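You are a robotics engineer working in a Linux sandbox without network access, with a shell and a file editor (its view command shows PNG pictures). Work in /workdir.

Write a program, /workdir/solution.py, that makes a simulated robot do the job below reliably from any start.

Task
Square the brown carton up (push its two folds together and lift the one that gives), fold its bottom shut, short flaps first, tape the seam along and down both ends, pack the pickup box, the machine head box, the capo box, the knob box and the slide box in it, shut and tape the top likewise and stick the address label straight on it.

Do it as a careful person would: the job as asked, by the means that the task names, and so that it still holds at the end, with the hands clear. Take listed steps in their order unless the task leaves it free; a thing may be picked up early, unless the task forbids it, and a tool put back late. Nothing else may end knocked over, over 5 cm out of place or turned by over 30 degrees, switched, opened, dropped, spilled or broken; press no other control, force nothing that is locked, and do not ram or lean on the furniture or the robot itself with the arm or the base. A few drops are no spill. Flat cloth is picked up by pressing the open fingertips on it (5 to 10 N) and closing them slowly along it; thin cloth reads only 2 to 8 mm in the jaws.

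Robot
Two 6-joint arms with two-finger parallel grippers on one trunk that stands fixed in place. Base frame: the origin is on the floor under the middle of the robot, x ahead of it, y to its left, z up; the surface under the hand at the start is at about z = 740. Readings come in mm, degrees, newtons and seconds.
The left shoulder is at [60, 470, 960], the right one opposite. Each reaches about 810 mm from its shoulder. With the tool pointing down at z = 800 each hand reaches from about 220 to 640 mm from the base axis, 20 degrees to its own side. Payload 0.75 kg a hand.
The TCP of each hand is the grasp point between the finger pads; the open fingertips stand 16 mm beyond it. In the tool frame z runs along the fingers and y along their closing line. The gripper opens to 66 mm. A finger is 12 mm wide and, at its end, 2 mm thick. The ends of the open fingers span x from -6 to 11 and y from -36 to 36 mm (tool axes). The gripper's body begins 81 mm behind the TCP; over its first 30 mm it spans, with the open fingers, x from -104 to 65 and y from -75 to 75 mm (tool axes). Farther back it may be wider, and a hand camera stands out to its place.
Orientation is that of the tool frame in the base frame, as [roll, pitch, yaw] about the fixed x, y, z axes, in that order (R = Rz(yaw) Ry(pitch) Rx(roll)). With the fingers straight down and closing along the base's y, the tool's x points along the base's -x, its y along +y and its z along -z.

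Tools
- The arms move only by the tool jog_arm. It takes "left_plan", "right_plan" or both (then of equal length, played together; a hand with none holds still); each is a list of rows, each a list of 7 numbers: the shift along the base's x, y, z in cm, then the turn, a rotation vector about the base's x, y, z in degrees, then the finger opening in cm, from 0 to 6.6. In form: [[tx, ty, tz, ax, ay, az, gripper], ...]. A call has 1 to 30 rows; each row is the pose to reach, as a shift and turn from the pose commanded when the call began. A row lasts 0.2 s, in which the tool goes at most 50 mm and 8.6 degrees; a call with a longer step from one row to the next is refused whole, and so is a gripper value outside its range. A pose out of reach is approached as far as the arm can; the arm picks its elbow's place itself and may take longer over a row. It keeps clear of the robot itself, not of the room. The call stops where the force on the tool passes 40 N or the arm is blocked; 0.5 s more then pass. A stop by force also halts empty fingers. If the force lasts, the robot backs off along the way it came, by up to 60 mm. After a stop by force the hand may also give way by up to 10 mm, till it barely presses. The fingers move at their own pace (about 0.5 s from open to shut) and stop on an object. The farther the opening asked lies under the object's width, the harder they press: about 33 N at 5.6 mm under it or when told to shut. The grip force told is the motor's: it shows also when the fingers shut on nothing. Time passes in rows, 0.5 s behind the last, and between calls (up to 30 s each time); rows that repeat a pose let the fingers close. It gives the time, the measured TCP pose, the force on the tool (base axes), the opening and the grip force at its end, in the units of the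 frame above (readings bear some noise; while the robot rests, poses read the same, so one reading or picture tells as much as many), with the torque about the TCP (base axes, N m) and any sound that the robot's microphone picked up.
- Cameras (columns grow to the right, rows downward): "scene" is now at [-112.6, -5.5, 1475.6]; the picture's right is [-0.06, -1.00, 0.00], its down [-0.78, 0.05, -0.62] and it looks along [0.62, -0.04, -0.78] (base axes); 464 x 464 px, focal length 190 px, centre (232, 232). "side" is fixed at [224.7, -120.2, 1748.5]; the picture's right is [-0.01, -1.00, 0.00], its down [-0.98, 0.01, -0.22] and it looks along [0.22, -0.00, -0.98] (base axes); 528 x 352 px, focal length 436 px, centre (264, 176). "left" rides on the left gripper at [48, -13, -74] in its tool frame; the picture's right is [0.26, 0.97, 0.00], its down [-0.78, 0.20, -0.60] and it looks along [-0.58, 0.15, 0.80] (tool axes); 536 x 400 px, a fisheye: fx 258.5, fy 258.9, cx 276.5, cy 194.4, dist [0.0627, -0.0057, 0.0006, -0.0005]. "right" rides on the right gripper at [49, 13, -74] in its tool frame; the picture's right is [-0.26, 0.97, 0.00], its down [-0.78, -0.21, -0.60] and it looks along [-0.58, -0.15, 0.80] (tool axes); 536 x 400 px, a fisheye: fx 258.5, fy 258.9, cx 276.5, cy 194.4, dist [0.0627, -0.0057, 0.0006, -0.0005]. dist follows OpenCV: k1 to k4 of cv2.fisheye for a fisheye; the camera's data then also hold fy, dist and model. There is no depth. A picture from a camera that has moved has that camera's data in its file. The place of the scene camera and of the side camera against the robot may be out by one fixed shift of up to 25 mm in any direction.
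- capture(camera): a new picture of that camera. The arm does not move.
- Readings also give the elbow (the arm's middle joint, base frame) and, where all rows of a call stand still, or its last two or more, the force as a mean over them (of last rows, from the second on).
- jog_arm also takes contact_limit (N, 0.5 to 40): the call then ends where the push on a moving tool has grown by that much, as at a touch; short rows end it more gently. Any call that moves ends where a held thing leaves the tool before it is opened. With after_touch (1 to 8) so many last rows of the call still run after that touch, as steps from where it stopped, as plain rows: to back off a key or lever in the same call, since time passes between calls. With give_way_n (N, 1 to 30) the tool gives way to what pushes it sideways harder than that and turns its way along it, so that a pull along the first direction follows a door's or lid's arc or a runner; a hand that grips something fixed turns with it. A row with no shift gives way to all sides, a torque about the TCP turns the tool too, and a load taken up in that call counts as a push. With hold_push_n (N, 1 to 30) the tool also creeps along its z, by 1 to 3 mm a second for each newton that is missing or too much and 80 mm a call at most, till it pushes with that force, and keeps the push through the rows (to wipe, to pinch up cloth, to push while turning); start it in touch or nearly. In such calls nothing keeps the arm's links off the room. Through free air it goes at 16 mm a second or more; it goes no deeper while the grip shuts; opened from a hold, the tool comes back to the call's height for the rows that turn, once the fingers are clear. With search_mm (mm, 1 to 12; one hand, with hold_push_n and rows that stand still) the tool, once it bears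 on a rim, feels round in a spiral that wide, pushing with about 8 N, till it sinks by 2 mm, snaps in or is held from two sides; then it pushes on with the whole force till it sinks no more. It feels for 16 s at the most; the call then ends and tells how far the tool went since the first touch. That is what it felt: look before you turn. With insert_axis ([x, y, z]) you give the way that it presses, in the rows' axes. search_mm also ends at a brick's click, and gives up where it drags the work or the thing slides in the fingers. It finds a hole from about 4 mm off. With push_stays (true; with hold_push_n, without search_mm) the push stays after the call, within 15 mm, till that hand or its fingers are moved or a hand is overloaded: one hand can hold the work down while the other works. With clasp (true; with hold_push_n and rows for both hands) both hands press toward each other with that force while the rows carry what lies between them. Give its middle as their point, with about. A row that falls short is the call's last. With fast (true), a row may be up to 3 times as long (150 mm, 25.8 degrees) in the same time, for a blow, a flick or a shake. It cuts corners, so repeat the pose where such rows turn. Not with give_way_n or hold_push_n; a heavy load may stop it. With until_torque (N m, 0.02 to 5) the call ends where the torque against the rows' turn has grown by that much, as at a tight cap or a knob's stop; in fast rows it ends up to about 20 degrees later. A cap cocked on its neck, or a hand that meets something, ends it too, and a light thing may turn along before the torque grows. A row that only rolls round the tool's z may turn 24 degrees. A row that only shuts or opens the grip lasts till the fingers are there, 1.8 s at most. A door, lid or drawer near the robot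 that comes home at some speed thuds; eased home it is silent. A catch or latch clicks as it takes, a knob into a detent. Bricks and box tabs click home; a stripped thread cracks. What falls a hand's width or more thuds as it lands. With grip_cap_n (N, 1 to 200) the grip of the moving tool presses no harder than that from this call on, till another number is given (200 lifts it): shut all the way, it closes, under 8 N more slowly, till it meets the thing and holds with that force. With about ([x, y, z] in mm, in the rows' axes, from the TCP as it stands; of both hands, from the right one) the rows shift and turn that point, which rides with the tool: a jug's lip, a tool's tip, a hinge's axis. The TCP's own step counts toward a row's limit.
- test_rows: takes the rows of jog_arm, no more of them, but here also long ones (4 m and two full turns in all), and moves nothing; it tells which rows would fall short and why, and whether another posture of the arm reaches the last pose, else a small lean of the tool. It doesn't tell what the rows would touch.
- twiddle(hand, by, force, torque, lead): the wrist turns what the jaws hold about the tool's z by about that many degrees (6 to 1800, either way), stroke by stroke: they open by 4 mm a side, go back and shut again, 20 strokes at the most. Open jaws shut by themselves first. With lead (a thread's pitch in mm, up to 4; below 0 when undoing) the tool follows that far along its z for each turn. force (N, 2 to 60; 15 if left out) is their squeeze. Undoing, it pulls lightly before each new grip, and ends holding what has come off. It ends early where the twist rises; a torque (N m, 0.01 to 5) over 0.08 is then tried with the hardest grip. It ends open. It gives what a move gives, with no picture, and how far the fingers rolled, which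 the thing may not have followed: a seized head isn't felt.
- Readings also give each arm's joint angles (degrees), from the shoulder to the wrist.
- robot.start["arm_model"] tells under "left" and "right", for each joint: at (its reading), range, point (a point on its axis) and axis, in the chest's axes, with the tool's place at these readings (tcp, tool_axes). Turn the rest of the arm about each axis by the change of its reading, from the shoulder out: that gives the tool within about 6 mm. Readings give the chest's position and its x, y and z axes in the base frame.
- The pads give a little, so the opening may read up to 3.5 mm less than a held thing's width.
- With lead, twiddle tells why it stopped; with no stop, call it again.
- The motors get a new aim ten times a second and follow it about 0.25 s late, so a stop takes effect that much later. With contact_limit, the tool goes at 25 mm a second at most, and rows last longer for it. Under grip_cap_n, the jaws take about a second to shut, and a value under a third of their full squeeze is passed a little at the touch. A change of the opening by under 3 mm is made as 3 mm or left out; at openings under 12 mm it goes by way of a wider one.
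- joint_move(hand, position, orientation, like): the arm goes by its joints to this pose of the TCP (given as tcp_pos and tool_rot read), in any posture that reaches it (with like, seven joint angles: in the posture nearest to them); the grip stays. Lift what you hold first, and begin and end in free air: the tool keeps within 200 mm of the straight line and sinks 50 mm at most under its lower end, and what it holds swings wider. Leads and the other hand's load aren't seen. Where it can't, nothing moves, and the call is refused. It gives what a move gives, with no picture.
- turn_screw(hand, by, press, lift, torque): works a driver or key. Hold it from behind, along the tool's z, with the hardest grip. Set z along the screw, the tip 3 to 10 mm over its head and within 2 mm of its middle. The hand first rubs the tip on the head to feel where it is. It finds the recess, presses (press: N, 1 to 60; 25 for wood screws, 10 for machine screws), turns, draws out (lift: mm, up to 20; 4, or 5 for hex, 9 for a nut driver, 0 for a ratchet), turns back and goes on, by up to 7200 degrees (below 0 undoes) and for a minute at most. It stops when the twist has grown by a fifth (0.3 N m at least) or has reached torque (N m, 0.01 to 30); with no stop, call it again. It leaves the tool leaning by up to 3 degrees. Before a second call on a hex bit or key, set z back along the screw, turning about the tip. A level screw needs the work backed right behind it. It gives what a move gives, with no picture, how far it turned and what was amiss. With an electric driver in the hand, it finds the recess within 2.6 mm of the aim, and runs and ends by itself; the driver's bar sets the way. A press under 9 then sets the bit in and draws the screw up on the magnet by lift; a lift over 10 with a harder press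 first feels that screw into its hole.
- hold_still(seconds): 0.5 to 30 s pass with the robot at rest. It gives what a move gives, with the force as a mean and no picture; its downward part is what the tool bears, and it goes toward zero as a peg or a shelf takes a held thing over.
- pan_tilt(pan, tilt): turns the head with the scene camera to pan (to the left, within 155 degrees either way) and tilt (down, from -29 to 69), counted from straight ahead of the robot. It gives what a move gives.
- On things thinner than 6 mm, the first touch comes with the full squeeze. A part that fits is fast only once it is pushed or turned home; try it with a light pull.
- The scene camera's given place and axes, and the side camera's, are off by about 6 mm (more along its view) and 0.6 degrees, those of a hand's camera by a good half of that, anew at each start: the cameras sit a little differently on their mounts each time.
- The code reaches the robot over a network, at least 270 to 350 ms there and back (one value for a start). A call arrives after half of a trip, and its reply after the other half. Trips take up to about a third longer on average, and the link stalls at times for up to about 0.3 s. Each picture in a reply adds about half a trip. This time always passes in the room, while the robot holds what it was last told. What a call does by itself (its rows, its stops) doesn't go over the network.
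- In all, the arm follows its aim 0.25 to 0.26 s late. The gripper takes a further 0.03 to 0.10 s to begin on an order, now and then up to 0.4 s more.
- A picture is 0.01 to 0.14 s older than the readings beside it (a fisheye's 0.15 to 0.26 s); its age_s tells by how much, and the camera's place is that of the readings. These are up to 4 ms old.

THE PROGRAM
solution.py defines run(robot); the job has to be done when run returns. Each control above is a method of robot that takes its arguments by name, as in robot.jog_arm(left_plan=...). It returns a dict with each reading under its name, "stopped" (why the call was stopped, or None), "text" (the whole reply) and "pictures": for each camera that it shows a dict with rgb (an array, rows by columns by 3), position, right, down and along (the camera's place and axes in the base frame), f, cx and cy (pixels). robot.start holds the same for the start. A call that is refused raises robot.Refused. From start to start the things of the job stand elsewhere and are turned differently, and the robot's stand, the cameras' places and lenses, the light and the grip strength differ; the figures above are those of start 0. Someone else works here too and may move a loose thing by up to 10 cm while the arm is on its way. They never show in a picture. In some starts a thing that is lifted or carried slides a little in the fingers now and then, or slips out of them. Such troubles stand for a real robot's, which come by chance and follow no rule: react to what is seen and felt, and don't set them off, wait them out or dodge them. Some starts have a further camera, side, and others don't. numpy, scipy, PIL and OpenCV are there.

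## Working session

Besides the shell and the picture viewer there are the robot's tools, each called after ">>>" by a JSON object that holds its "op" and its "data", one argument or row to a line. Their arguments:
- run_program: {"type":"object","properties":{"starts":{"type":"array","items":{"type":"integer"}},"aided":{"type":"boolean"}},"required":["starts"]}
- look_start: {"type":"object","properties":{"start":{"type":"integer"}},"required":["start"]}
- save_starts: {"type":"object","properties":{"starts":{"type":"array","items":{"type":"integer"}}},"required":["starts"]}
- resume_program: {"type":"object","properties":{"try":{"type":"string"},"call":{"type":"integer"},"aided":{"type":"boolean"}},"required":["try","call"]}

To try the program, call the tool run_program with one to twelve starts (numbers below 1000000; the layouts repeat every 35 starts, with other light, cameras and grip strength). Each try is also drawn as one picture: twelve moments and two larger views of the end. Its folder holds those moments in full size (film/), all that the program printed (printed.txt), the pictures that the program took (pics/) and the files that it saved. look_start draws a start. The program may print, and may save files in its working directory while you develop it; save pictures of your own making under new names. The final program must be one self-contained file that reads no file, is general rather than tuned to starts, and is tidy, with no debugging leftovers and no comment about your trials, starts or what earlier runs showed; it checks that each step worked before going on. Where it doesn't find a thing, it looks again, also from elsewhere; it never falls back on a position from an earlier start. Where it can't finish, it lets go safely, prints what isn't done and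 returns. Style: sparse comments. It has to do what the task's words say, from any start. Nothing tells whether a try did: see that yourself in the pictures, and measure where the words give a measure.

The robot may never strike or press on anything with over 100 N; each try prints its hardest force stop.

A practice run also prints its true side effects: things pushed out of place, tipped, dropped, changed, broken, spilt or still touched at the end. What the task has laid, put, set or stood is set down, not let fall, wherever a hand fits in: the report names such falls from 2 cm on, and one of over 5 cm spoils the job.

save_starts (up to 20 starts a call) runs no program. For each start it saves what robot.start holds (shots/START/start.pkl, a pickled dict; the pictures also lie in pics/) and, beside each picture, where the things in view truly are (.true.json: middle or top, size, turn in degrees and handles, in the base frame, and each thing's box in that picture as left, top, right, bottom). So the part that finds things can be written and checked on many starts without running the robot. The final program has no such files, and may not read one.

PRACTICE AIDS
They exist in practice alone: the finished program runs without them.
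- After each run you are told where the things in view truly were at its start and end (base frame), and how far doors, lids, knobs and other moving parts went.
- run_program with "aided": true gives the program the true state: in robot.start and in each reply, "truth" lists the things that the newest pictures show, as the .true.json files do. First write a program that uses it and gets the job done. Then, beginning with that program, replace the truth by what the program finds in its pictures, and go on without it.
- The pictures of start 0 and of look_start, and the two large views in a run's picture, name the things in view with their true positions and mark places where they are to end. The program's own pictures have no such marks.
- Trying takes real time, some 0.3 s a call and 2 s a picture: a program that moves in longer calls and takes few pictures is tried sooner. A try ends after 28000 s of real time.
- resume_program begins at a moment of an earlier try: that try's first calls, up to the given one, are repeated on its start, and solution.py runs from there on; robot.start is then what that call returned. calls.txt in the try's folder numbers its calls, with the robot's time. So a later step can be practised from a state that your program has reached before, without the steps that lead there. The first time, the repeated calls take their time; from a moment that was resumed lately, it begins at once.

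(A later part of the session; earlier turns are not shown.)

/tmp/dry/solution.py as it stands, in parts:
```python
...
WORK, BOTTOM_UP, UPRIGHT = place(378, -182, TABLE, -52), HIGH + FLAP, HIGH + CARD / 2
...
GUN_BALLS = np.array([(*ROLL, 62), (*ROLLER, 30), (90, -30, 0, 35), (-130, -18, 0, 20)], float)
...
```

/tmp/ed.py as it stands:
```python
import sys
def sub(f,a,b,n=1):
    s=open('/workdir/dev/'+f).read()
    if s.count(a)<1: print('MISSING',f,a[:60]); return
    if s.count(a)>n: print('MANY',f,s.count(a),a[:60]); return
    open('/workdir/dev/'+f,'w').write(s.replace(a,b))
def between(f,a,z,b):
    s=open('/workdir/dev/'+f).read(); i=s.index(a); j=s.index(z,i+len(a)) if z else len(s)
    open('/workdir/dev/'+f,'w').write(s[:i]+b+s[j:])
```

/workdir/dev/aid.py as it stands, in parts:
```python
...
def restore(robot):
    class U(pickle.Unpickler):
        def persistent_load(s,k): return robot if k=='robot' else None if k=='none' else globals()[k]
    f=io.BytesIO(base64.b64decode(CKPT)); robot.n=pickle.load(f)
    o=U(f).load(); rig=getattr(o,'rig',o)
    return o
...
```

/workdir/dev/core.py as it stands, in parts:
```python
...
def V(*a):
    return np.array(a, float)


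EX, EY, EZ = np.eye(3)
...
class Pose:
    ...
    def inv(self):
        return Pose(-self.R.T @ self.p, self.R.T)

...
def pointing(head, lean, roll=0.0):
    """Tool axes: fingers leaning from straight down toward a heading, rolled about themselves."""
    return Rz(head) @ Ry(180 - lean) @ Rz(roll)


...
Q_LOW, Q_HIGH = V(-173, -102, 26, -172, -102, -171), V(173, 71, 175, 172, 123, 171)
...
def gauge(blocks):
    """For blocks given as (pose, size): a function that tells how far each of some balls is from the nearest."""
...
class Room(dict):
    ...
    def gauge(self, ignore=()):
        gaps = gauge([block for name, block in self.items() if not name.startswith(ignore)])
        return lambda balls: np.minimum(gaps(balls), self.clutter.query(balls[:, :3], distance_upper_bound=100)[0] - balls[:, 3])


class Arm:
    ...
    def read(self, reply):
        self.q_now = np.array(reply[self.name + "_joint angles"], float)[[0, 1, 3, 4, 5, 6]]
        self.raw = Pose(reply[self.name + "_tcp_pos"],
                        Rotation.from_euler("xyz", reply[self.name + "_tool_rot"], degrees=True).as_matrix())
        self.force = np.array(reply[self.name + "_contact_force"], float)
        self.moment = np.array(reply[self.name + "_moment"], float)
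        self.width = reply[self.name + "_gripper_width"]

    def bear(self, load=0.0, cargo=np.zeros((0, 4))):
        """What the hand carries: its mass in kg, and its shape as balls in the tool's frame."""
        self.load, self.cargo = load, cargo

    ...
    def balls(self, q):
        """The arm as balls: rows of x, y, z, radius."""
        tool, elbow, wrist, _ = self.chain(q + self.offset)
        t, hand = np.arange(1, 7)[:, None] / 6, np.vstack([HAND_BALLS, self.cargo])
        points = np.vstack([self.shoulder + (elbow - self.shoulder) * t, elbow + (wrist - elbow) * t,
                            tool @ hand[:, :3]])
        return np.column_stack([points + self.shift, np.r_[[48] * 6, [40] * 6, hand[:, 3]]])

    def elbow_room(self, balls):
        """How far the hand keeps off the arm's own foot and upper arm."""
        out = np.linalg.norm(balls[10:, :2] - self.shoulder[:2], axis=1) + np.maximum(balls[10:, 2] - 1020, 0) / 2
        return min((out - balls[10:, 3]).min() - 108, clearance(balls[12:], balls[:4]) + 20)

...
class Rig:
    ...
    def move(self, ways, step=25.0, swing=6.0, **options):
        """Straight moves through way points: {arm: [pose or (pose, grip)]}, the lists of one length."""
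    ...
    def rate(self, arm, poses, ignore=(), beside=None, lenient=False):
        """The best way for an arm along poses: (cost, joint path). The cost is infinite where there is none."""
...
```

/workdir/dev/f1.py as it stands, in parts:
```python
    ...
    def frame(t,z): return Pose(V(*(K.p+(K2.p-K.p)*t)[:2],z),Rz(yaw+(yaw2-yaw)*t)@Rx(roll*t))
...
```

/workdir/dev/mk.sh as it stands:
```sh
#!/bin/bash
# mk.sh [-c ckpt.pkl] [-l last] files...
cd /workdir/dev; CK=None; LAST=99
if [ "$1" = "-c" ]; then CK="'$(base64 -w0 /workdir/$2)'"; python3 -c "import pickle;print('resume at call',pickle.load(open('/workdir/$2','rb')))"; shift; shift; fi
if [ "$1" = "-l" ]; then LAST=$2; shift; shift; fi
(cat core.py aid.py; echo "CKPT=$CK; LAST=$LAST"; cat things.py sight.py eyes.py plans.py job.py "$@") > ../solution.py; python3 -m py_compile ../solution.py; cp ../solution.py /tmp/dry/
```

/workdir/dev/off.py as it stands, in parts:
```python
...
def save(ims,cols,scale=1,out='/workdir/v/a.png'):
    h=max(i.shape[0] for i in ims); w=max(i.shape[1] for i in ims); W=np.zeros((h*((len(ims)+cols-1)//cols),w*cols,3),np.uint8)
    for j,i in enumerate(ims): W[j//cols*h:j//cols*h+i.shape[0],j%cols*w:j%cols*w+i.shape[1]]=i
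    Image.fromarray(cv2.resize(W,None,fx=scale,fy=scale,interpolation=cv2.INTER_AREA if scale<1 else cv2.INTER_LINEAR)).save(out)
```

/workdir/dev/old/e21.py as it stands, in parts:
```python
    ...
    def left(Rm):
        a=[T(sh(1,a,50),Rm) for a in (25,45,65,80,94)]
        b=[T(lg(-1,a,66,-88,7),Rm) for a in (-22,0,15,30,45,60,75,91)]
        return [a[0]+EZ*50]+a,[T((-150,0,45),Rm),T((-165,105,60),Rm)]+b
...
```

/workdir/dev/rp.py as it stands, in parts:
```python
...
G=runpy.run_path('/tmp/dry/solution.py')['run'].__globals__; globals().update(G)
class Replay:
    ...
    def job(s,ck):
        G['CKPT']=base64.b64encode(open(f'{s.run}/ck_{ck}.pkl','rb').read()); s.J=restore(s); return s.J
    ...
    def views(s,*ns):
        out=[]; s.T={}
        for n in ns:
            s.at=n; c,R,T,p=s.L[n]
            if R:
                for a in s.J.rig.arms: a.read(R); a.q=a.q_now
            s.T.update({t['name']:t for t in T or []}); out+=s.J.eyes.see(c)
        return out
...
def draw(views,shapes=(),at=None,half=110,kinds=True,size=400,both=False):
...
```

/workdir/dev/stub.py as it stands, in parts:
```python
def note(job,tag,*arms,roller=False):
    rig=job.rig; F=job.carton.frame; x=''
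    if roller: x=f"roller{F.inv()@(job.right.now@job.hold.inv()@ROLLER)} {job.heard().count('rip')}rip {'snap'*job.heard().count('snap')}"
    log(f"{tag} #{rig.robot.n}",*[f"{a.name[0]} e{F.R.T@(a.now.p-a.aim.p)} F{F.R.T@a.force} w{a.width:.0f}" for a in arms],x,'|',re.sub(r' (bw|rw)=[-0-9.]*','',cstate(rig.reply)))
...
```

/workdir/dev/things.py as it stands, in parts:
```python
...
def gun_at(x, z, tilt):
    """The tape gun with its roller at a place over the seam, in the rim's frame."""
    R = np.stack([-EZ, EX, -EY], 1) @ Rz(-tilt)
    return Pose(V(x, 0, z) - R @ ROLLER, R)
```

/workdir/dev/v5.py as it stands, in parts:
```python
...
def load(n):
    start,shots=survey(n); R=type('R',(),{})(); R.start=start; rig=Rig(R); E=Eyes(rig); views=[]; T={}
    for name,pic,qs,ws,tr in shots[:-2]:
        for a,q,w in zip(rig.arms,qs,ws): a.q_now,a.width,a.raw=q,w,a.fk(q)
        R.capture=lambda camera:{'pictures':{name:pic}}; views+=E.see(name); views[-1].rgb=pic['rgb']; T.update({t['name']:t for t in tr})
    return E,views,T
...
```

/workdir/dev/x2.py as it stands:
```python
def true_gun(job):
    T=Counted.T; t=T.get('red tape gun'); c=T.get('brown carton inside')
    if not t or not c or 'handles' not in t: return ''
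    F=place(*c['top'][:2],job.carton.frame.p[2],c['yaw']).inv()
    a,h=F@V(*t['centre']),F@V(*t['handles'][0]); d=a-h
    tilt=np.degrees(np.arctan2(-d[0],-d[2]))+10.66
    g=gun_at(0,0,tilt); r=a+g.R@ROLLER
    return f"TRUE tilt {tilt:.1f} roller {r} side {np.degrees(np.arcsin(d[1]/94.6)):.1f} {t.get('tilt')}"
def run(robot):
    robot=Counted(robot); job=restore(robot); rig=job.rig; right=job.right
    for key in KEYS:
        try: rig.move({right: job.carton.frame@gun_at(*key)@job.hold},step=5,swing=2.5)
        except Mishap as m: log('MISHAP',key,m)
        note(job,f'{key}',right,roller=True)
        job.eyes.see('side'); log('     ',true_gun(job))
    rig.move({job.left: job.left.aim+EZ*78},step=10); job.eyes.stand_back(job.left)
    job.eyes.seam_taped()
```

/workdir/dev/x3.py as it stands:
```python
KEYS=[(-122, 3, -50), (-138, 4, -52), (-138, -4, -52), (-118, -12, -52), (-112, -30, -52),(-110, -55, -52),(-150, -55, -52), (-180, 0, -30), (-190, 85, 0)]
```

```bash
cd /workdir; cut -c1-105 runs/077_start22/log.txt | sed 's/ | .*//; s/ w2[0-9]//'; cat > /tmp/strip.py <<'EOF'
import sys
exec(open('/workdir/dev/rp.py').read())
R=Replay(sys.argv[1]); import base64
G['CKPT']=base64.b64encode(open('/workdir/runs/'+sys.argv[2],'rb').read()); R.J=restore(R); c=R.J.carton
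ims=[]
for n in sorted(R.L):
    if R.L[n][0]=='side':
        draw(R.views(n),[],c.frame@V(-135,0,-10),85,kinds=False,size=250); ims.append(np.array(Image.open('/workdir/v/a.png')))
while len(ims)%5: ims.append(ims[0]*0)
Image.fromarray(np.vstack([np.hstack(ims[i:i+5]) for i in range(0,len(ims),5)])).save('/workdir/v/a.png')
EOF
python3 /tmp/strip.py 077_start22 076_start22/ck_c.pkl
```

```text
(-122, 3, -50) #415 r e[-0.   1.1  8.1] F[ 4.5 -3.3 -0.1] roller[-121.3    3.8   11.8] 12rip 
      TRUE tilt -51.8 roller [-117.1    1.3   14.6] side 0.6 91
(-138, 4, -52) #417 r e[-2.6 -0.3  0. ] F[ 7.6 -5.6 -5.9] roller[-142.5    0.9    2.3] 12rip 
      TRUE tilt -50.4 roller [-143.7   -0.4    0.6] side 0.6 91
(-138, -4, -52) #419 r e[-2.9 -0.9 -0.8] F[-0.3  0.4 -2.5] roller[-143.7   -0.6   -7.3] 12rip 
      TRUE tilt -50.4 roller [-143.4   -1.8   -8.4] side -0.3 91
(-118, -12, -52) #421 r e[-6.  -3.1 -1.8] F[-8.7  5.  -3. ] roller[-129.3   -2.3  -18.6] 12rip 
      TRUE tilt -47.7 roller [-133.1   -3.6  -22.9] side -0.0 91
(-112, -30, -52) #423 r e[-6.7 -3.  -1.9] F[-10.2   4.6  -4.5] roller[-124.3   -2.   -36.9] 12rip 
      TRUE tilt -44.9 roller [-134.7   -2.4  -47.2] side 1.1 91
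(-110, -55, -52) #425 r e[-6.2 -2.9 -2.3] F[-4.7 -0.2 -2.3] roller[-121.6   -2.2  -62.2] 12rip 
      TRUE tilt -44.3 roller [-134.    -1.5  -73.8] side 2.0 91
(-150, -55, -52) #427 r e[-2.9 -2.7 -2.1] F[ 6.7 -4.5 -5.6] roller[-155.5   -3.6  -59.5] 12rip 
      TRUE tilt -45.6 roller [-167.3   -1.7  -70.4] side 1.6 90
(-180, 0, -30) #429 r e[-4.6 -0.8 -0.2] F[-1.6  0.3 -6.7] roller[-187.1   -0.3   -1.1] 12rip 
      TRUE tilt -23.6 roller [-203.6    1.    -5.2] side 1.7 91
(-190, 85, 0) #431 r e[-2.5  0.6  0.5] F[-1.7  0.4 -6.2] roller[-193.8    0.9   85.7] 12rip snap
      TRUE tilt 5.7 roller [-208.3    2.6   91.6] side 1.4 91
begin aim left 1.4 [0] 20 [ 31.8  -1.8 100.5  40.4  62.6 -65.4]
  see carton #438 125/8 [ 382.  -177.6  922. ] -50 S skew 88(87.6) flaps [90. 90. 83. 86.]([89.8, None, 9
TAPE [0.94, 1.0, 1.0, 0.94, 1.0, 1.0, 0.0] [90.  89.7 82.7 85.7]
```

View /workdir/v/a.png

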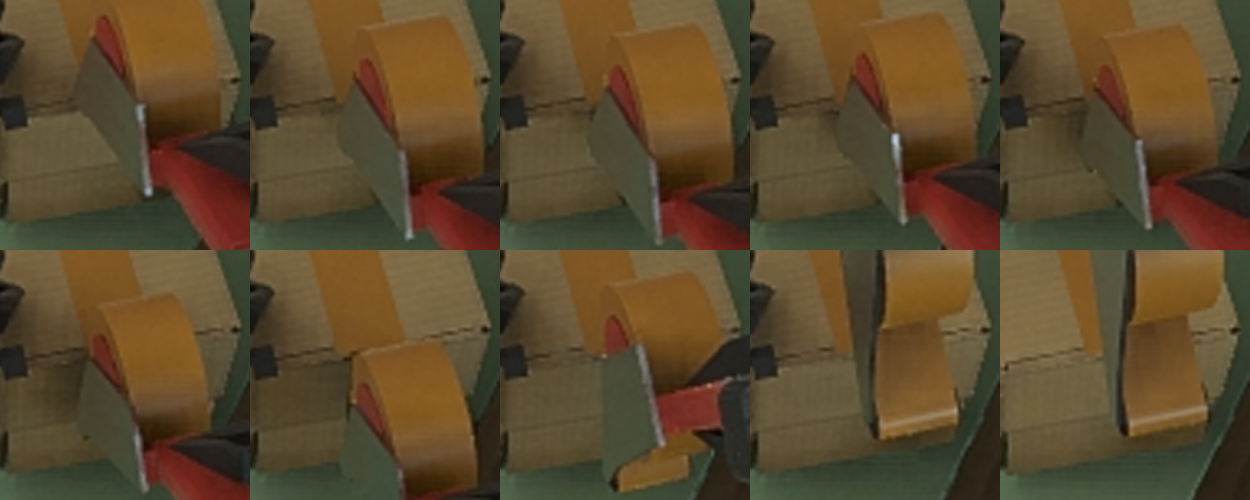

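```bash
cd /workdir/dev; cat > /tmp/t1.py <<'EOF'
exec(open('/workdir/dev/rp.py').read())
R=Replay('075_start22'); J=R.job(5); rig=J.rig; a=J.right
for lean in (44,48,53,58):
  hold=Pose((-52,-18.4,2),pointing(0,lean,180))
  a.bear(0.5, np.column_stack([hold.inv() @ GUN_BALLS[:, :3], GUN_BALLS[:, 3]]))
  for H in (BOTTOM_UP,UPRIGHT):
    rim=WORK+EZ*H; out=[]
    for t in (-52,-60,-66,-72,-80):
        poses=[rim@gun_at(*k)@hold for k in [(-40,3,-12),(-100,3,-38),(-122,3,t),(-138,4,t),(-138,-4,t),(-122,-12,t),(-122,-50,t),(-150,-50,t)]]
        c,p=rig.rate(a,poses,('carton',),lenient=True)
        out.append(f"{t}:{c:.0f}"+(f" el{min(a.elbow_room(a.balls(q)) for q in p):.0f} fr{min(J.room.gauge(('carton',))(a.balls(q)).min() for q in p):.0f} sl{min((np.array(p)-Q_LOW).min(),(Q_HIGH-np.array(p)).min()):.0f}" if p else ''))
    print(lean,H,out, p and p[-2])
EOF
python3 /tmp/t1.py
```

```text
44 182.0 ['-52:2 el223 fr52 sl33', '-60:2 el223 fr34 sl29', '-66:2 el223 fr24 sl24', '-72:3 el223 fr19 sl18', '-80:17 el223 fr10 sl10'] [ 97.6  57.3  54.6 -78.5 100.2  33.2]
44 102.65 ['-52:2 el192 fr23 sl18', '-60:2 el192 fr23 sl23', '-66:5 el192 fr17 sl17', '-72:59 el192 fr-9 sl10', '-80:inf'] None
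48 182.0 ['-52:2 el237 fr55 sl29', '-60:2 el237 fr38 sl25', '-66:2 el237 fr30 sl21', '-72:3 el237 fr21 sl15', '-80:19 el237 fr12 sl6'] [ 97.2  60.8  47.2 -77.5 104.1  29.6]
48 102.65 ['-52:2 el206 fr23 sl29', '-60:2 el206 fr23 sl21', '-66:4 el206 fr19 sl14', '-72:58 el206 fr-7 sl7', '-80:inf'] None
53 182.0 ['-52:2 el255 fr60 sl23', '-60:2 el255 fr45 sl19', '-66:2 el255 fr34 sl16', '-72:8 el253 fr25 sl9', '-80:inf'] None
53 102.65 ['-52:2 el223 fr23 sl27', '-60:2 el223 fr23 sl18', '-66:7 el223 fr22 sl10', '-72:77 el223 fr-6 sl2', '-80:inf'] None
58 182.0 ['-52:2 el257 fr69 sl17', '-60:8 el249 fr51 sl9', '-66:inf', '-72:inf', '-80:inf'] None
58 102.65 ['-52:2 el241 fr23 sl24', '-60:3 el241 fr23 sl14', '-66:12 el241 fr23 sl5', '-72:inf', '-80:inf'] None
```

```bash
cd /workdir/dev; echo "KEYS=[(-122, 3, -60), (-138, 4, -66), (-138, -4, -66), (-124, -12, -66), (-122, -30, -66),(-122, -52, -66),(-150, -52, -66), (-180, 0, -30), (-190, 85, 0)]" > x3.py; ./mk.sh -c runs/076_start22/ck_c.pkl stub.py x2.py x3.py
```

```text
resume at call 414
```

>>> {"op": "resume_program", "data": {
  "try": "076_start22",
  "call": 414,
  "aided": true
}}

```text
start 22: the program ran to its end; ended at 879 s after 24 calls; force stops 0; side effects: pc gun is still touched; picture: runs/078_start22/film.png
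truly, at the start (base frame, mm): pickup box middle [332.0, 221.0, 759.0], turned 83.0 degrees; brown carton inside top [390.0, -175.0, 823.0], turned -77.0 degrees; machine head box middle [437.0, 58.0, 756.0], turned -4.0 degrees; capo box middle [306.0, 29.0, 753.0], turned -17.0 degrees; knob box middle [589.0, -37.0, 754.0], turned -111.0 degrees; slide box middle [611.0, 70.0, 756.0], turned -28.0 degrees; address label middle [519.0, 185.0, 815.0], turned -96.0 degrees; machine head middle [354.0, 739.0, 765.0], turned 0.0 degrees; machine head middle [298.0, 739.0, 765.0], turned 0.0 degrees; machine head middle [354.0, 844.0, 765.0], turned 0.0 degrees; machine head middle [298.0, 844.0, 765.0], turned 0.0 degrees; bass neck middle [568.0, 719.0, 752.0], turned -90.0 degrees; brown carton front bottom flap middle [344.0, -185.0, 742.0], turned to 0.0 degrees (shut 90.0, open 0.0); brown carton left bottom flap middle [339.0, -145.0, 748.0], turned to 0.0 degrees (shut 90.0, open 0.0); brown carton back bottom flap middle [379.0, -341.0, 751.0], turned to 0.0 degrees (shut 90.0, open 0.0); brown carton left wall middle [424.0, -126.0, 748.0], turned to 2.0 degrees (shut 90.0, open 0.0)
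truly, at the end (base frame, mm): brown carton middle [317.0, -228.0, 871.0], turned -51.0 degrees; pickup box middle [332.0, 221.0, 759.0], turned 83.0 degrees; brown carton inside top [380.0, -176.0, 916.0], turned -51.0 degrees; machine head box middle [316.0, 325.0, 756.0], turned 180.0 degrees; capo box middle [406.0, 278.0, 753.0], turned 120.0 degrees; knob box middle [314.0, 131.0, 754.0], turned -90.0 degrees; slide box middle [548.0, 76.0, 756.0], turned -23.0 degrees; address label middle [519.0, 185.0, 815.0], turned -96.0 degrees; red tape gun middle [292.0, -66.0, 1156.0], turned 119.0 degrees; brown carton left bottom flap middle [330.0, -117.0, 918.0], turned to 89.8 degrees (shut 90.0, open 0.0); brown carton left wall middle [305.0, -84.0, 871.0], turned to 87.6 degrees (shut 90.0, open 0.0); brown carton front bottom flap middle [349.0, -202.0, 922.0], turned to 90.1 degrees (shut 90.0, open 0.0); brown carton back bottom flap middle [416.0, -155.0, 922.0], turned to 90.1 degrees (shut 90.0, open 0.0); label feeder middle [545.0, 182.0, 777.0], turned -96.0 degrees; brown carton back wall middle [448.0, -129.0, 871.0], turned to 92.4 degrees (shut 90.0, open 0.0); brown carton left top flap middle [305.0, -84.0, 784.0], turned to 0.0 degrees (shut 90.0, open 0.0)
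truly, parts that move: brown carton front bottom flap turns from 90 (shut) to 0 (open) degrees: 0 at the start, 0 to 90.2 on the way, 90.1 at the end; brown carton left bottom flap turns from 90 (shut) to 0 (open) degrees: 0 at the start, 0 to 89.9 on the way, 89.8 at the end; brown carton back bottom flap turns from 90 (shut) to 0 (open) degrees: 0 at the start, 0 to 90.2 on the way, 90.1 at the end; brown carton left wall turns from 90 (shut) to 0 (open) degrees: 2 at the start, 2 to 87.6 on the way, 87.6 at the end; brown carton back wall turns from 90 (shut) to 0 (open) degrees: 92.4 at the start, 92.4 to 92.4 on the way, 92.4 at the end; brown carton right bottom flap turns from 90 (shut) to 0 (open) degrees: 89.9 at the start, 89.8 to 89.9 on the way, 89.8 at the end; brown carton back top flap turns from 90 (shut) to 0 (open) degrees: 0.8 at the start, 0.8 to 1.4 on the way, 1.4 at the end; brown carton left top flap turns from 90 (shut) to 0 (open) degrees: 0 at the start, 0 to 0 on the way, 0 at the end
```

```bash
cd /workdir; cut -c1-105 runs/078_start22/log.txt | sed 's/ | .*//; s/ w2[0-9]//'
```

```text
(-122, 3, -60) #415 r e[ 0.1 -0.1  6.6] F[ 7.3 -4.6 -1.2] roller[-121.     2.    10.7] 12rip 
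      TRUE tilt -62.2 roller [-116.1   -0.1   15. ] side 0.6 91
(-138, 4, -66) #417 r e[-2.4 -0.1 -0.1] F[ 9.  -6.  -4.9] roller[-142.3    0.6    1.1] 12rip 
      TRUE tilt -64.8 roller [-140.3   -1.    -0.3] side -0.1 91
(-138, -4, -66) #419 r e[-3.2 -0.8 -2.8] F[-1.1  0.8 -2.5] roller[-143.2    0.    -9.8] 12rip 
      TRUE tilt -64.7 roller [-142.    -1.2  -11.5] side 0.2 91
(-124, -12, -66) #421 r e[-5.1 -2.8 -1.7] F[-10.5   5.5  -4.1] roller[-132.4   -1.2  -18.6] 12rip 
      TRUE tilt -62.9 roller [-132.9   -3.4  -22.7] side 0.2 91
(-122, -30, -66) #423 r e[-5.3 -2.3 -2.2] F[-4.5  0.1 -3. ] roller[-130.8   -0.2  -37.4] 12rip 
      TRUE tilt -61.5 roller [-134.2   -3.3  -45.2] side 0.1 91
(-122, -52, -66) #425 r e[-5.2 -2.1 -2.4] F[-4.3  1.2 -2.5] roller[-130.6    0.3  -59.4] 12rip 
      TRUE tilt -61.6 roller [-133.3   -2.5  -67. ] side 0.6 91
(-150, -52, -66) #427 r e[-2.  -1.6 -0.4] F[ 8.4 -4.6 -4.1] roller[-153.4   -1.   -54.6] 12rip 
      TRUE tilt -62.8 roller [-155.9   -3.   -61.9] side -0.2 91
(-180, 0, -30) #429 r e[-3.   0.3 -3.3] F[-6.7  5.4 -2.2] roller[-184.8   -0.7   -4. ] 12rip 
      TRUE tilt -26.5 roller [-192.2   -0.8   -5.5] side -0.2 90
(-190, 85, 0) #431 r e[-2.3  0.9  2.8] F[-0.   0.4 -7.2] roller[-194.1    2.4   88.1] 12rip snap
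      TRUE tilt 3.4 roller [-200.6    2.1   93.2] side 0.3 90
begin aim left 1.4 [0] 20 [ 31.8  -1.8 100.5  40.4  62.6 -65.4]
  see carton #438 122/11 [ 382.  -177.7  922. ] -50 S skew 88(87.6) flaps [90. 89. 84. 85.]([89.8, None, 
TAPE [1.0, 1.0, 1.0, 1.0, 1.0, 1.0, 0.0] [90.  89.1 83.5 85.3]
```

```bash
cd /workdir/dev; echo "KEYS=[(-122, 3, -55), (-127, 4, -60), (-129, 4, -60), (-127, 2, -60), (-124, -2, -60),(-122, -12, -60),(-122, -48, -60),(-150, -48, -60), (-190, 85, 0)]" > x3.py; ./mk.sh -c runs/076_start22/ck_c.pkl stub.py x2.py x3.py
```

```text
resume at call 414
```

>>> {"op": "resume_program", "data": {
  "try": "076_start22",
  "call": 414,
  "aided": true
}}

```text
start 22: the program ran to its end; ended at 877 s after 25 calls; force stops 0; side effects: pc gun is still touched; picture: runs/079_start22/film.png
truly, at the start (base frame, mm): pickup box middle [332.0, 221.0, 759.0], turned 83.0 degrees; brown carton inside top [390.0, -175.0, 823.0], turned -77.0 degrees; machine head box middle [437.0, 58.0, 756.0], turned -4.0 degrees; capo box middle [306.0, 29.0, 753.0], turned -17.0 degrees; knob box middle [589.0, -37.0, 754.0], turned -111.0 degrees; slide box middle [611.0, 70.0, 756.0], turned -28.0 degrees; address label middle [519.0, 185.0, 815.0], turned -96.0 degrees; machine head middle [354.0, 739.0, 765.0], turned 0.0 degrees; machine head middle [298.0, 739.0, 765.0], turned 0.0 degrees; machine head middle [354.0, 844.0, 765.0], turned 0.0 degrees; machine head middle [298.0, 844.0, 765.0], turned 0.0 degrees; bass neck middle [568.0, 719.0, 752.0], turned -90.0 degrees; brown carton front bottom flap middle [344.0, -185.0, 742.0], turned to 0.0 degrees (shut 90.0, open 0.0); brown carton left bottom flap middle [339.0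, -145.0, 748.0], turned to 0.0 degrees (shut 90.0, open 0.0); brown carton back bottom flap middle [379.0, -341.0, 751.0], turned to 0.0 degrees (shut 90.0, open 0.0); brown carton left wall middle [424.0, -126.0, 748.0], turned to 2.0 degrees (shut 90.0, open 0.0)
truly, at the end (base frame, mm): brown carton middle [317.0, -228.0, 871.0], turned -50.0 degrees; pickup box middle [332.0, 221.0, 759.0], turned 83.0 degrees; brown carton inside top [380.0, -176.0, 916.0], turned -50.0 degrees; machine head box middle [316.0, 325.0, 756.0], turned 180.0 degrees; capo box middle [406.0, 278.0, 753.0], turned 120.0 degrees; knob box middle [314.0, 131.0, 754.0], turned -90.0 degrees; slide box middle [548.0, 76.0, 756.0], turned -23.0 degrees; address label middle [519.0, 185.0, 815.0], turned -96.0 degrees; red tape gun middle [291.0, -65.0, 1153.0], turned 128.0 degrees; brown carton left bottom flap middle [330.0, -117.0, 918.0], turned to 89.8 degrees (shut 90.0, open 0.0); brown carton left wall middle [305.0, -84.0, 871.0], turned to 87.6 degrees (shut 90.0, open 0.0); brown carton front bottom flap middle [349.0, -202.0, 922.0], turned to 90.1 degrees (shut 90.0, open 0.0); brown carton back bottom flap middle [416.0, -155.0, 922.0], turned to 90.1 degrees (shut 90.0, open 0.0); label feeder middle [545.0, 182.0, 777.0], turned -96.0 degrees; brown carton back wall middle [448.0, -129.0, 871.0], turned to 92.4 degrees (shut 90.0, open 0.0); brown carton left top flap middle [305.0, -84.0, 784.0], turned to 0.0 degrees (shut 90.0, open 0.0)
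truly, parts that move: brown carton front bottom flap turns from 90 (shut) to 0 (open) degrees: 0 at the start, 0 to 90.2 on the way, 90.1 at the end; brown carton left bottom flap turns from 90 (shut) to 0 (open) degrees: 0 at the start, 0 to 89.9 on the way, 89.8 at the end; brown carton back bottom flap turns from 90 (shut) to 0 (open) degrees: 0 at the start, 0 to 90.2 on the way, 90.1 at the end; brown carton left wall turns from 90 (shut) to 0 (open) degrees: 2 at the start, 2 to 87.6 on the way, 87.6 at the end; brown carton back wall turns from 90 (shut) to 0 (open) degrees: 92.4 at the start, 92.4 to 92.4 on the way, 92.4 at the end; brown carton right bottom flap turns from 90 (shut) to 0 (open) degrees: 89.9 at the start, 89.8 to 89.9 on the way, 89.8 at the end; brown carton back top flap turns from 90 (shut) to 0 (open) degrees: 0.8 at the start, 0.8 to 1.4 on the way, 1.4 at the end; brown carton left top flap turns from 90 (shut) to 0 (open) degrees: 0 at the start, 0 to 0 on the way, 0 at the end
```

```bash
cd /workdir; cut -c1-105 runs/079_start22/log.txt | sed 's/ | .*//; s/ w2[0-9]//'
```

```text
(-122, 3, -55) #415 r e[-0.3  1.7  7.3] F[ 7.  -4.5 -1. ] roller[-120.9    3.5   11.8] 12rip 
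      TRUE tilt -56.4 roller [-118.1    2.3   13.3] side 0.8 91
(-127, 4, -60) #417 r e[-4.2 -0.4  0.5] F[ 7.2 -5.6 -5. ] roller[-133.5    0.6    1.8] 12rip 
      TRUE tilt -58.3 roller [-133.8   -1.1   -0.7] side -0.4 91
(-129, 4, -60) #419 r e[-2.8 -0.2  0.3] F[ 7.2 -4.6 -5.9] roller[-133.6    0.1    2. ] 12rip 
      TRUE tilt -58.6 roller [-133.2   -1.1   -0.2] side -0.3 91
(-127, 2, -60) #421 r e[-3.3 -1.1 -0.5] F[-10.    6.1  -3.6] roller[-132.8    1.1   -1.5] 12rip 
      TRUE tilt -57.7 roller [-133.6   -1.    -4.7] side 0.4 91
(-124, -2, -60) #423 r e[-4.3 -2.6 -1.3] F[-10.3   4.9  -3.2] roller[-131.8   -0.5   -7.5] 12rip 
      TRUE tilt -56.6 roller [-133.6   -2.9  -12.4] side 0.4 91
(-122, -12, -60) #425 r e[-5.3 -2.7 -0.3] F[-10.2   6.1  -4.1] roller[-131.2   -0.2  -17. ] 12rip 
      TRUE tilt -56.2 roller [-134.3   -2.9  -21.9] side 0.4 91
(-122, -48, -60) #427 r e[-4.4 -2.5 -2.6] F[-2.2  0.4 -2.3] roller[-130.3   -2.3  -55.2] 12rip 
      TRUE tilt -55.7 roller [-134.6   -3.5  -61.8] side -0.5 91
(-150, -48, -60) #429 r e[-2.5 -0.5 -0.5] F[ 8.1 -5.5 -5.4] roller[-154.5   -0.4  -50.9] 12rip 
      TRUE tilt -56.4 roller [-158.9   -2.   -57.7] side -0.0 90
(-190, 85, 0) #432 r e[-3.2  1.2 -0.2] F[-1.3  1.2 -6.5] roller[-193.7    2.3   84.8] 12rip snap
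      TRUE tilt 2.4 roller [-199.     1.3   88.3] side -0.4 90
begin aim left 1.4 [0] 20 [ 31.8  -1.8 100.5  40.4  62.6 -65.4]
  see carton #439 124/12 [ 382.  -177.5  922. ] -50 S skew 87(87.6) flaps [90. 89. 83. 87.]([89.8, None, 
TAPE [1.0, 1.0, 1.0, 1.0, 1.0, 1.0, 0.0] [90.  89.5 83.3 87. ]
```

```bash
cd /workdir/dev; python3 - <<'EOF'
import pickle,glob
for r in ('075_start22','075_start3','075_start13','074_start22'):
    f=open(f'/workdir/runs/{r}/looks.pkl','rb'); out=[]
    while True:
        try: n,c,R,T=pickle.load(f)
        except EOFError: break
        if R and c=='right' and 15<R['right_gripper_width']<26: out.append((n,R['right_grip_force'],R['right_gripper_width']))
    print(r,out[:9])
EOF
sed -i 's/step=5,swing=2.5)/step=STEP,swing=STEP\/2)/; s/rig.move({right: job.carton.frame@gun_at(\*key)@job.hold}/rig.move({right: [job.carton.frame@gun_at(*k)@job.hold for k in (key if isinstance(key,list) else [key])]}/; s/job.eyes.see(.side.); log(.     .,/job.eyes.see("side"); log("     ",right.width,right.moment,/' x2.py
echo "STEP=10; KEYS=[(-122, 3, -62), (-134, 2, -72), [(-120, -4, -72), (-108, -20, -72),(-98, -42, -72)],(-150, -42, -66), (-190, 85, 0)]" > x3.py; ./mk.sh -c runs/076_start22/ck_c.pkl stub.py x2.py x3.py
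```

```text
075_start22 [(377, 21.8, 21.8), (382, 22.0, 21.8), (391, 22.1, 21.8), (409, 22.1, 21.8), (431, 22.2, 21.8), (903, 21.7, 21.8), (908, 22.3, 21.8), (915, 22.4, 21.8), (933, 22.3, 21.8)]
075_start3 [(392, 21.7, 21.8), (398, 22.1, 21.8), (413, 22.1, 21.8), (449, 27.3, 21.7), (454, 27.0, 21.7), (460, 26.6, 21.7), (479, 26.8, 21.7), (501, 27.0, 21.7), (1013, 27.2, 21.7)]
075_start13 [(436, 33.6, 21.7), (442, 32.7, 21.7), (460, 33.0, 21.7), (482, 32.8, 21.7)]
074_start22 [(355, 21.6, 21.8), (359, 21.6, 21.8), (367, 22.1, 21.8), (387, 21.5, 21.8)]
resume at call 414
```

>>> {"op": "resume_program", "data": {
  "try": "076_start22",
  "call": 414,
  "aided": true
}}

```text
start 22: the program ran to its end; ended at 858 s after 16 calls; force stops 0; side effects: pc gun is still touched; picture: runs/080_start22/film.png
truly, at the start (base frame, mm): pickup box middle [332.0, 221.0, 759.0], turned 83.0 degrees; brown carton inside top [390.0, -175.0, 823.0], turned -77.0 degrees; machine head box middle [437.0, 58.0, 756.0], turned -4.0 degrees; capo box middle [306.0, 29.0, 753.0], turned -17.0 degrees; knob box middle [589.0, -37.0, 754.0], turned -111.0 degrees; slide box middle [611.0, 70.0, 756.0], turned -28.0 degrees; address label middle [519.0, 185.0, 815.0], turned -96.0 degrees; machine head middle [354.0, 739.0, 765.0], turned 0.0 degrees; machine head middle [298.0, 739.0, 765.0], turned 0.0 degrees; machine head middle [354.0, 844.0, 765.0], turned 0.0 degrees; machine head middle [298.0, 844.0, 765.0], turned 0.0 degrees; bass neck middle [568.0, 719.0, 752.0], turned -90.0 degrees; brown carton front bottom flap middle [344.0, -185.0, 742.0], turned to 0.0 degrees (shut 90.0, open 0.0); brown carton left bottom flap middle [339.0, -145.0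, 748.0], turned to 0.0 degrees (shut 90.0, open 0.0); brown carton back bottom flap middle [379.0, -341.0, 751.0], turned to 0.0 degrees (shut 90.0, open 0.0); brown carton left wall middle [424.0, -126.0, 748.0], turned to 2.0 degrees (shut 90.0, open 0.0)
truly, at the end (base frame, mm): brown carton middle [334.0, -234.0, 871.0], turned -45.0 degrees; pickup box middle [332.0, 221.0, 759.0], turned 83.0 degrees; brown carton inside top [392.0, -177.0, 916.0], turned -45.0 degrees; machine head box middle [316.0, 325.0, 756.0], turned 180.0 degrees; capo box middle [406.0, 278.0, 753.0], turned 120.0 degrees; knob box middle [314.0, 131.0, 754.0], turned -90.0 degrees; slide box middle [548.0, 76.0, 756.0], turned -23.0 degrees; address label middle [519.0, 185.0, 815.0], turned -96.0 degrees; red tape gun middle [227.0, 9.0, 930.0], turned -53.0 degrees; brown carton left wall middle [309.0, -92.0, 871.0], turned to 87.6 degrees (shut 90.0, open 0.0); brown carton left bottom flap middle [336.0, -122.0, 918.0], turned to 89.9 degrees (shut 90.0, open 0.0); brown carton left top flap middle [309.0, -92.0, 784.0], turned to 0.0 degrees (shut 90.0, open 0.0); brown carton front bottom flap middle [363.0, -206.0, 922.0], turned to 90.1 degrees (shut 90.0, open 0.0); brown carton back bottom flap middle [426.0, -152.0, 922.0], turned to 90.1 degrees (shut 90.0, open 0.0); brown carton back wall middle [455.0, -124.0, 871.0], turned to 92.4 degrees (shut 90.0, open 0.0); brown carton back top flap middle [454.0, -124.0, 780.0], turned to 0.2 degrees (shut 90.0, open 0.0)
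truly, parts that move: brown carton front bottom flap turns from 90 (shut) to 0 (open) degrees: 0 at the start, 0 to 90.2 on the way, 90.1 at the end; brown carton left bottom flap turns from 90 (shut) to 0 (open) degrees: 0 at the start, 0 to 89.9 on the way, 89.9 at the end; brown carton back bottom flap turns from 90 (shut) to 0 (open) degrees: 0 at the start, 0 to 90.2 on the way, 90.1 at the end; brown carton left wall turns from 90 (shut) to 0 (open) degrees: 2 at the start, 2 to 87.6 on the way, 87.6 at the end; brown carton back wall turns from 90 (shut) to 0 (open) degrees: 92.4 at the start, 92.4 to 92.4 on the way, 92.4 at the end; brown carton right bottom flap turns from 90 (shut) to 0 (open) degrees: 89.9 at the start, 89.9 to 89.9 on the way, 89.9 at the end; brown carton back top flap turns from 90 (shut) to 0 (open) degrees: 0.8 at the start, 0.2 to 0.8 on the way, 0.2 at the end; brown carton left top flap turns from 90 (shut) to 0 (open) degrees: 0 at the start, 0 to 0 on the way, 0 at the end
```

```bash
cd /workdir; cut -c1-145 runs/080_start22/log.txt | sed 's/ | .*//; s/ w2[0-9]//'
```

```text
(-122, 3, -62) #415 r e[0.1 0.  6.4] F[ 6.1 -4.4 -2.2] roller[-121.1    1.8   10.5] 12rip 
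      21.8 [-0.2 -0.1  0.1] TRUE tilt -64.2 roller [-116.     0.2   14.6] side 0.7 91
(-134, 2, -72) #417 r e[-2.2  0.5 -0.5] F[ 9.3 -6.  -4.3] roller[-137.6    2.    -1. ] 12rip 
      21.8 [0.3 0.3 0.1] TRUE tilt -70.8 roller [-136.3   -1.    -2.6] side -0.5 91
[(-120, -4, -72), (-108, -20, -72), (-98, -42, -72)] #419 r e[-12.8  -6.5   1.5] F[-15.7   3.4  -4.1] roller[-116.2   -1.1  -50.2] 13rip 
      23.0 [0.8 0.7 0. ] TRUE tilt -62.2 roller [-133.4   11.3  -69.1] side -2.6 91
(-150, -42, -66) #421 r e[-3.1 -1.7 -3.1] F[ 8.4 -4.5 -4.3] roller[-154.7   -2.5  -47.5] 13rip 
      22.8 [0.3 0.2 0.1] TRUE tilt -58.9 roller [-172.4   17.   -64.7] side -4.7 89
STOP stopped in row 6 (right hand): the arm was blocked; the commanded pose is now the measured one []
MISHAP (-190, 85, 0) stopped in row 6 (right hand): the arm was blocked; the commanded pose is now the measured one
(-190, 85, 0) #423 r e[0.6 0.3 0.3] F[-1.2  1.5 -3.5] roller[-144.4  -10.5  -93.2] 13rip 
      22.8 [ 0.1  0.1 -0. ] TRUE tilt -54.3 roller [-163.6   15.6 -112.9] side -6.4 85
begin aim left 1.4 [0] 20 [ 31.8  -1.8 100.5  40.4  62.6 -65.4]
    alt 0.051 0.64 0.85
    alt 0.051 0.64 0.85
  see carton #430 124/21 [ 394.2 -177.6  922. ] -45 S skew 88(87.6) flaps [90. 88. 85. 87.]([89.9, None, 90.1, 90.1]) err[-0.2  1.8] 0.2
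TAPE [1.0, 1.0, 1.0, 1.0, 1.0, 1.0, 1.0] [90.  88.4 85.1 86.9]
```

```bash
cd /workdir/dev; python3 - <<'EOF'
import pickle,glob
for r in ('075_start22','075_start3','075_start13','075_start26'):
    f=open(f'/workdir/runs/{r}/looks.pkl','rb'); out=[]
    while True:
        try: n,c,R,T=pickle.load(f)
        except EOFError: break
        if R and c=='scene':
            for h in ('left','right'):
                if R[h+'_grip_force']>3: out.append(f"{n}{h[0]}:{R[h+'_grip_force']:.0f}@{R[h+'_gripper_width']:.0f}")
    print(r,' '.join(out))
EOF
sed -n 383,392p ../runs/075_start3/calls.txt; sed -n 436,448p ../runs/075_start3/calls.txt;  awk '/===== 5/,/===== 6/' ../runs/075_start3/log.txt | grep -E "see gun|gripped|JOINT|STOP" | tail -12 | cut -c1-130
```

```text
075_start22 70l:22@41 100l:22@52 133r:22@39 163l:17@0 202l:16@0 229l:17@0 249l:17@0 249r:7@47 272l:17@0 285l:17@0 285r:9@47 374r:22@22 379r:22@22 388r:22@22 406l:17@0 406r:22@22 428r:22@22 538l:22@52 570r:22@52 573r:22@52 602l:22@52 636r:22@52 639r:22@52 671l:22@41 708r:22@41 711r:22@41 741r:22@39 744r:22@39 802l:22@31 832r:22@31 835r:22@31 900r:22@22 905r:22@22 912r:22@22 930l:17@0 930r:22@22 952r:22@22 994l:22@0 999l:22@0 1018r:17@0
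075_start3 77l:27@52 105l:27@52 131r:27@41 160l:27@41 186r:27@31 212l:27@31 249l:20@0 275l:21@0 292l:21@0 292r:10@48 389r:22@22 395r:22@22 410r:22@22 446r:27@22 451r:27@22 457r:27@22 476l:21@0 476r:27@22 498r:27@22 610l:27@52 647r:27@52 650r:27@52 679l:27@52 712r:27@52 715r:27@52 746l:28@41 781r:27@41 784r:27@41 817l:27@39 855r:27@39 858r:27@39 890l:27@31 927r:27@31 930r:27@31 1010r:27@22 1017r:27@22 1023r:27@22 1058r:27@22 1097l:27@0 1103l:27@0 1121r:21@0
075_start13 75l:33@51 102l:33@52 134r:33@39 165r:23@0 185r:33@31 222l:33@31 279l:23@0 305l:26@0 326l:26@0 326r:16@47 433r:34@22 439r:33@22 457l:26@0 457r:33@22 479r:33@22
075_start26 79l:33@52 111r:33@31 144r:34@52 199r:32@41 233l:33@41 264r:33@39 331l:26@0 356l:26@0 383l:26@0 400l:25@0 400r:12@47
383 727.8 s jog_arm
384 729.6 s jog_arm
385 733.5 s jog_arm
386 740.8 s jog_arm
387 744.8 s jog_arm
388 745.2 s capture
389 745.8 s capture
390 746.4 s capture
391 746.9 s capture
392 750.7 s jog_arm
436 824.0 s capture
437 826.4 s jog_arm
438 826.7 s capture
439 827.3 s capture
440 827.8 s capture
441 829.9 s jog_arm
442 831.2 s jog_arm
443 835.1 s jog_arm
444 841.9 s jog_arm
445 842.2 s capture
446 842.8 s capture
447 843.3 s capture
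448 843.9 s capture
  see gun #382 102/2 [ 531.2 -681.2  769. ] 25 err[4.2 0.8 0. ] 0.4 
gun gripped #384 r e[1.4 1.8 0.7] F[-5.7 -1.   3.4] w22  | C[322, -232, 871] yaw-52 tilt90 bbf=45.6 fbf=52.6 lbf=88.6 ltf=-0 lw=88
JOINT MOVE refused it found no way there; nothing moved
  see gun #392 47/319 [ 566.1 -379.5 1087.2] -157 err[ 38.1  12.5 -13.8] -0.7 [30.8 21.4]
  see gun #413 225/34 [ 520.9 -684.3  907.5] 27 err[2.9 0.7 1.5] 0.7 [ 9.6 40.7]
  see gun #430 54/1 [ 532.7 -682.9  769. ] 25 
  see gun #437 98/2 [ 533.5 -682.7  769. ] 24 err[4.5 1.3 0. ] 0.5 
  see gun #441 101/2 [ 533.2 -682.4  769. ] 25 err[4.2 1.6 0. ] 0.7 
gun gripped #443 r e[ 0.5  0.7 -0.2] F[-2.9 -2.2  2.9] w22  | C[320, -229, 871] yaw-52 tilt90 bbf=52.9 fbf=52.9 lbf=88.8 ltf=-0 lw
  see gun #449 202/58 [ 549.  -377.4 1087. ] 127 err[ 4.  -1.4 -3. ] 2.9 [4.6 1.6]
  see gun #454 210/66 [ 544.1 -381.8 1083.4] 131 err[ 4.1 -0.8 -2.6] 1.5 [2.2 0.4]
  see gun #501 207/19 [ 534.  -681.5  882.8] 25 err[4.  1.5 0.8] 0.9 [5.5 3.5]
```

```bash
cd /workdir/runs/080_start22; ls film; python3 - <<'EOF'
from PIL import Image
import glob
fs=sorted(glob.glob('pics/*side.png'))[-3:]
ims=[Image.open(f).convert('RGB').crop((60,90,340,352)).resize((430,400),Image.LANCZOS) for f in fs]
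W=Image.new('RGB',(1290,400))
for i,m in enumerate(ims): W.paste(m,(430*i,0))
W.save('/workdir/v/a.png')
EOF
```

```text
00_830s.png
01_830s.png
02_830s.png
03_856s.png
04_856s.png
05_856s.png
06_856s.png
07_856s.png
08_856s.png
09_858s.png
10_858s.png
11_858s.png
```

View /workdir/v/a.png

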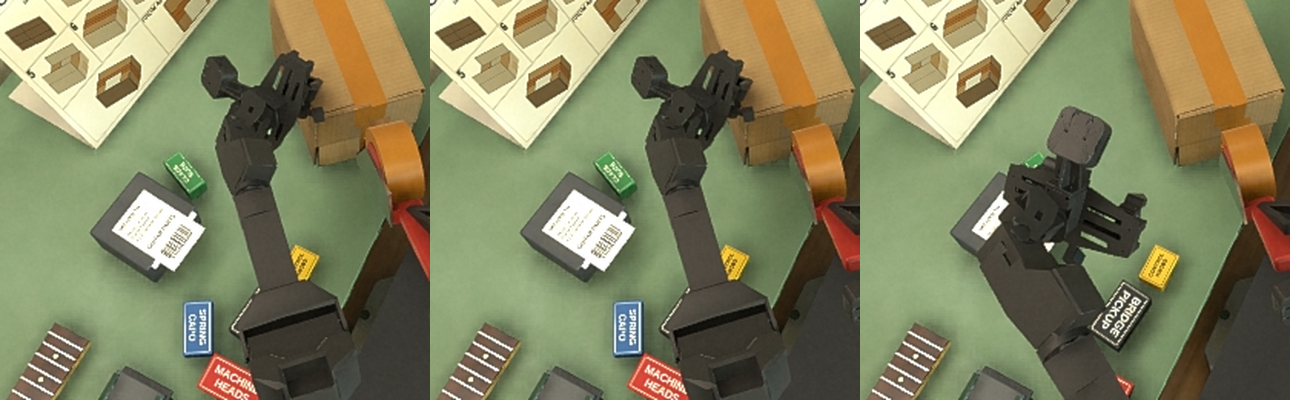

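```bash
cd /workdir/dev; python3 - <<'EOF'
exec(open('/tmp/ed.py').read())
sub('x2.py','    for key in KEYS:','    rig.move({job.left: job.left.aim-EZ*MORE},step=5); note(job,"steady",job.left)\n    for key in KEYS:')
EOF
echo "MORE=14; STEP=6; KEYS=[(-122, 3, -60), (-132, 3, -67), [(-122, 0, -67), (-112, -4, -67)],(-110, -18, -67),(-107, -36, -67),(-150, -40, -62), (-180,0,-30), (-190, 85, 0)]" > x3.py; ./mk.sh -c runs/076_start22/ck_c.pkl stub.py x2.py x3.py
```

```text
resume at call 414
```

>>> {"op": "resume_program", "data": {
  "try": "076_start22",
  "call": 414,
  "aided": true
}}

```text
start 22: the program crashed; ended at 875 s after 23 calls; force stops 0; side effects: pc carton back bottom is still touched; pc gun is still touched; picture: runs/081_start22/film.png
truly, at the start (base frame, mm): pickup box middle [332.0, 221.0, 759.0], turned 83.0 degrees; brown carton inside top [390.0, -175.0, 823.0], turned -77.0 degrees; machine head box middle [437.0, 58.0, 756.0], turned -4.0 degrees; capo box middle [306.0, 29.0, 753.0], turned -17.0 degrees; knob box middle [589.0, -37.0, 754.0], turned -111.0 degrees; slide box middle [611.0, 70.0, 756.0], turned -28.0 degrees; address label middle [519.0, 185.0, 815.0], turned -96.0 degrees; machine head middle [354.0, 739.0, 765.0], turned 0.0 degrees; machine head middle [298.0, 739.0, 765.0], turned 0.0 degrees; machine head middle [354.0, 844.0, 765.0], turned 0.0 degrees; machine head middle [298.0, 844.0, 765.0], turned 0.0 degrees; bass neck middle [568.0, 719.0, 752.0], turned -90.0 degrees; brown carton front bottom flap middle [344.0, -185.0, 742.0], turned to 0.0 degrees (shut 90.0, open 0.0); brown carton left bottom flap middle [339.0, -145.0, 748.0], turned to 0.0 degrees (shut 90.0,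 open 0.0); brown carton back bottom flap middle [379.0, -341.0, 751.0], turned to 0.0 degrees (shut 90.0, open 0.0); brown carton left wall middle [424.0, -126.0, 748.0], turned to 2.0 degrees (shut 90.0, open 0.0)
truly, at the end (base frame, mm): brown carton middle [367.0, 88.0, 902.0], turned -104.0 degrees; pickup box middle [332.0, 221.0, 759.0], turned 83.0 degrees; brown carton inside top [358.0, 96.0, 994.0], turned -104.0 degrees; machine head box middle [316.0, 325.0, 756.0], turned 180.0 degrees; capo box middle [406.0, 278.0, 753.0], turned 120.0 degrees; knob box middle [314.0, 131.0, 754.0], turned -90.0 degrees; address label middle [519.0, 185.0, 815.0], turned -96.0 degrees; brown carton back bottom flap middle [367.0, 90.0, 1035.0], turned to 90.2 degrees (shut 90.0, open 0.0); brown carton left bottom flap middle [375.0, 172.0, 989.0], turned to 89.9 degrees (shut 90.0, open 0.0); red tape gun middle [292.0, -63.0, 1153.0], turned 112.0 degrees; brown carton back wall middle [428.0, 76.0, 1053.0], turned to 92.4 degrees (shut 90.0, open 0.0); brown carton front bottom flap middle [337.0, 99.0, 959.0], turned to 90.1 degrees (shut 90.0, open 0.0); brown carton left wall middle [427.0, 200.0, 970.0], turned to 87.6 degrees (shut 90.0, open 0.0); brown carton right bottom flap middle [336.0, 15.0, 1002.0], turned to 89.9 degrees (shut 90.0, open 0.0); brown carton back top flap middle [509.0, 53.0, 1017.0], turned to 1.4 degrees (shut 90.0, open 0.0); brown carton left top flap middle [505.0, 178.0, 937.0], turned to 0.0 degrees (shut 90.0, open 0.0)
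truly, parts that move: brown carton front bottom flap turns from 90 (shut) to 0 (open) degrees: 0 at the start, 0 to 90.2 on the way, 90.1 at the end; brown carton left bottom flap turns from 90 (shut) to 0 (open) degrees: 0 at the start, 0 to 90 on the way, 89.9 at the end; brown carton back bottom flap turns from 90 (shut) to 0 (open) degrees: 0 at the start, 0 to 90.3 on the way, 90.2 at the end; brown carton left wall turns from 90 (shut) to 0 (open) degrees: 2 at the start, 2 to 87.6 on the way, 87.6 at the end; brown carton back wall turns from 90 (shut) to 0 (open) degrees: 92.4 at the start, 92.4 to 92.4 on the way, 92.4 at the end; brown carton right bottom flap turns from 90 (shut) to 0 (open) degrees: 89.9 at the start, 89.9 to 90 on the way, 89.9 at the end; brown carton back top flap turns from 90 (shut) to 0 (open) degrees: 0.8 at the start, 0.4 to 1.4 on the way, 1.4 at the end; brown carton left top flap turns from 90 (shut) to 0 (open) degrees: 0 at the start, 0 to 0 on the way, 0 at the end
Traceback (most recent call last):
  File "solution.py", line 2420, in run
    job.eyes.seam_taped()
    ~~~~~~~~~~~~~~~~~~~^^
  File "solution.py", line 1347, in seam_taped
    carton = self.look_at_carton(views)
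  File "solution.py", line 1339, in look_at_carton
    raise self.lost("carton")
<run_path>.Mishap: the carton isn't to be seen
```

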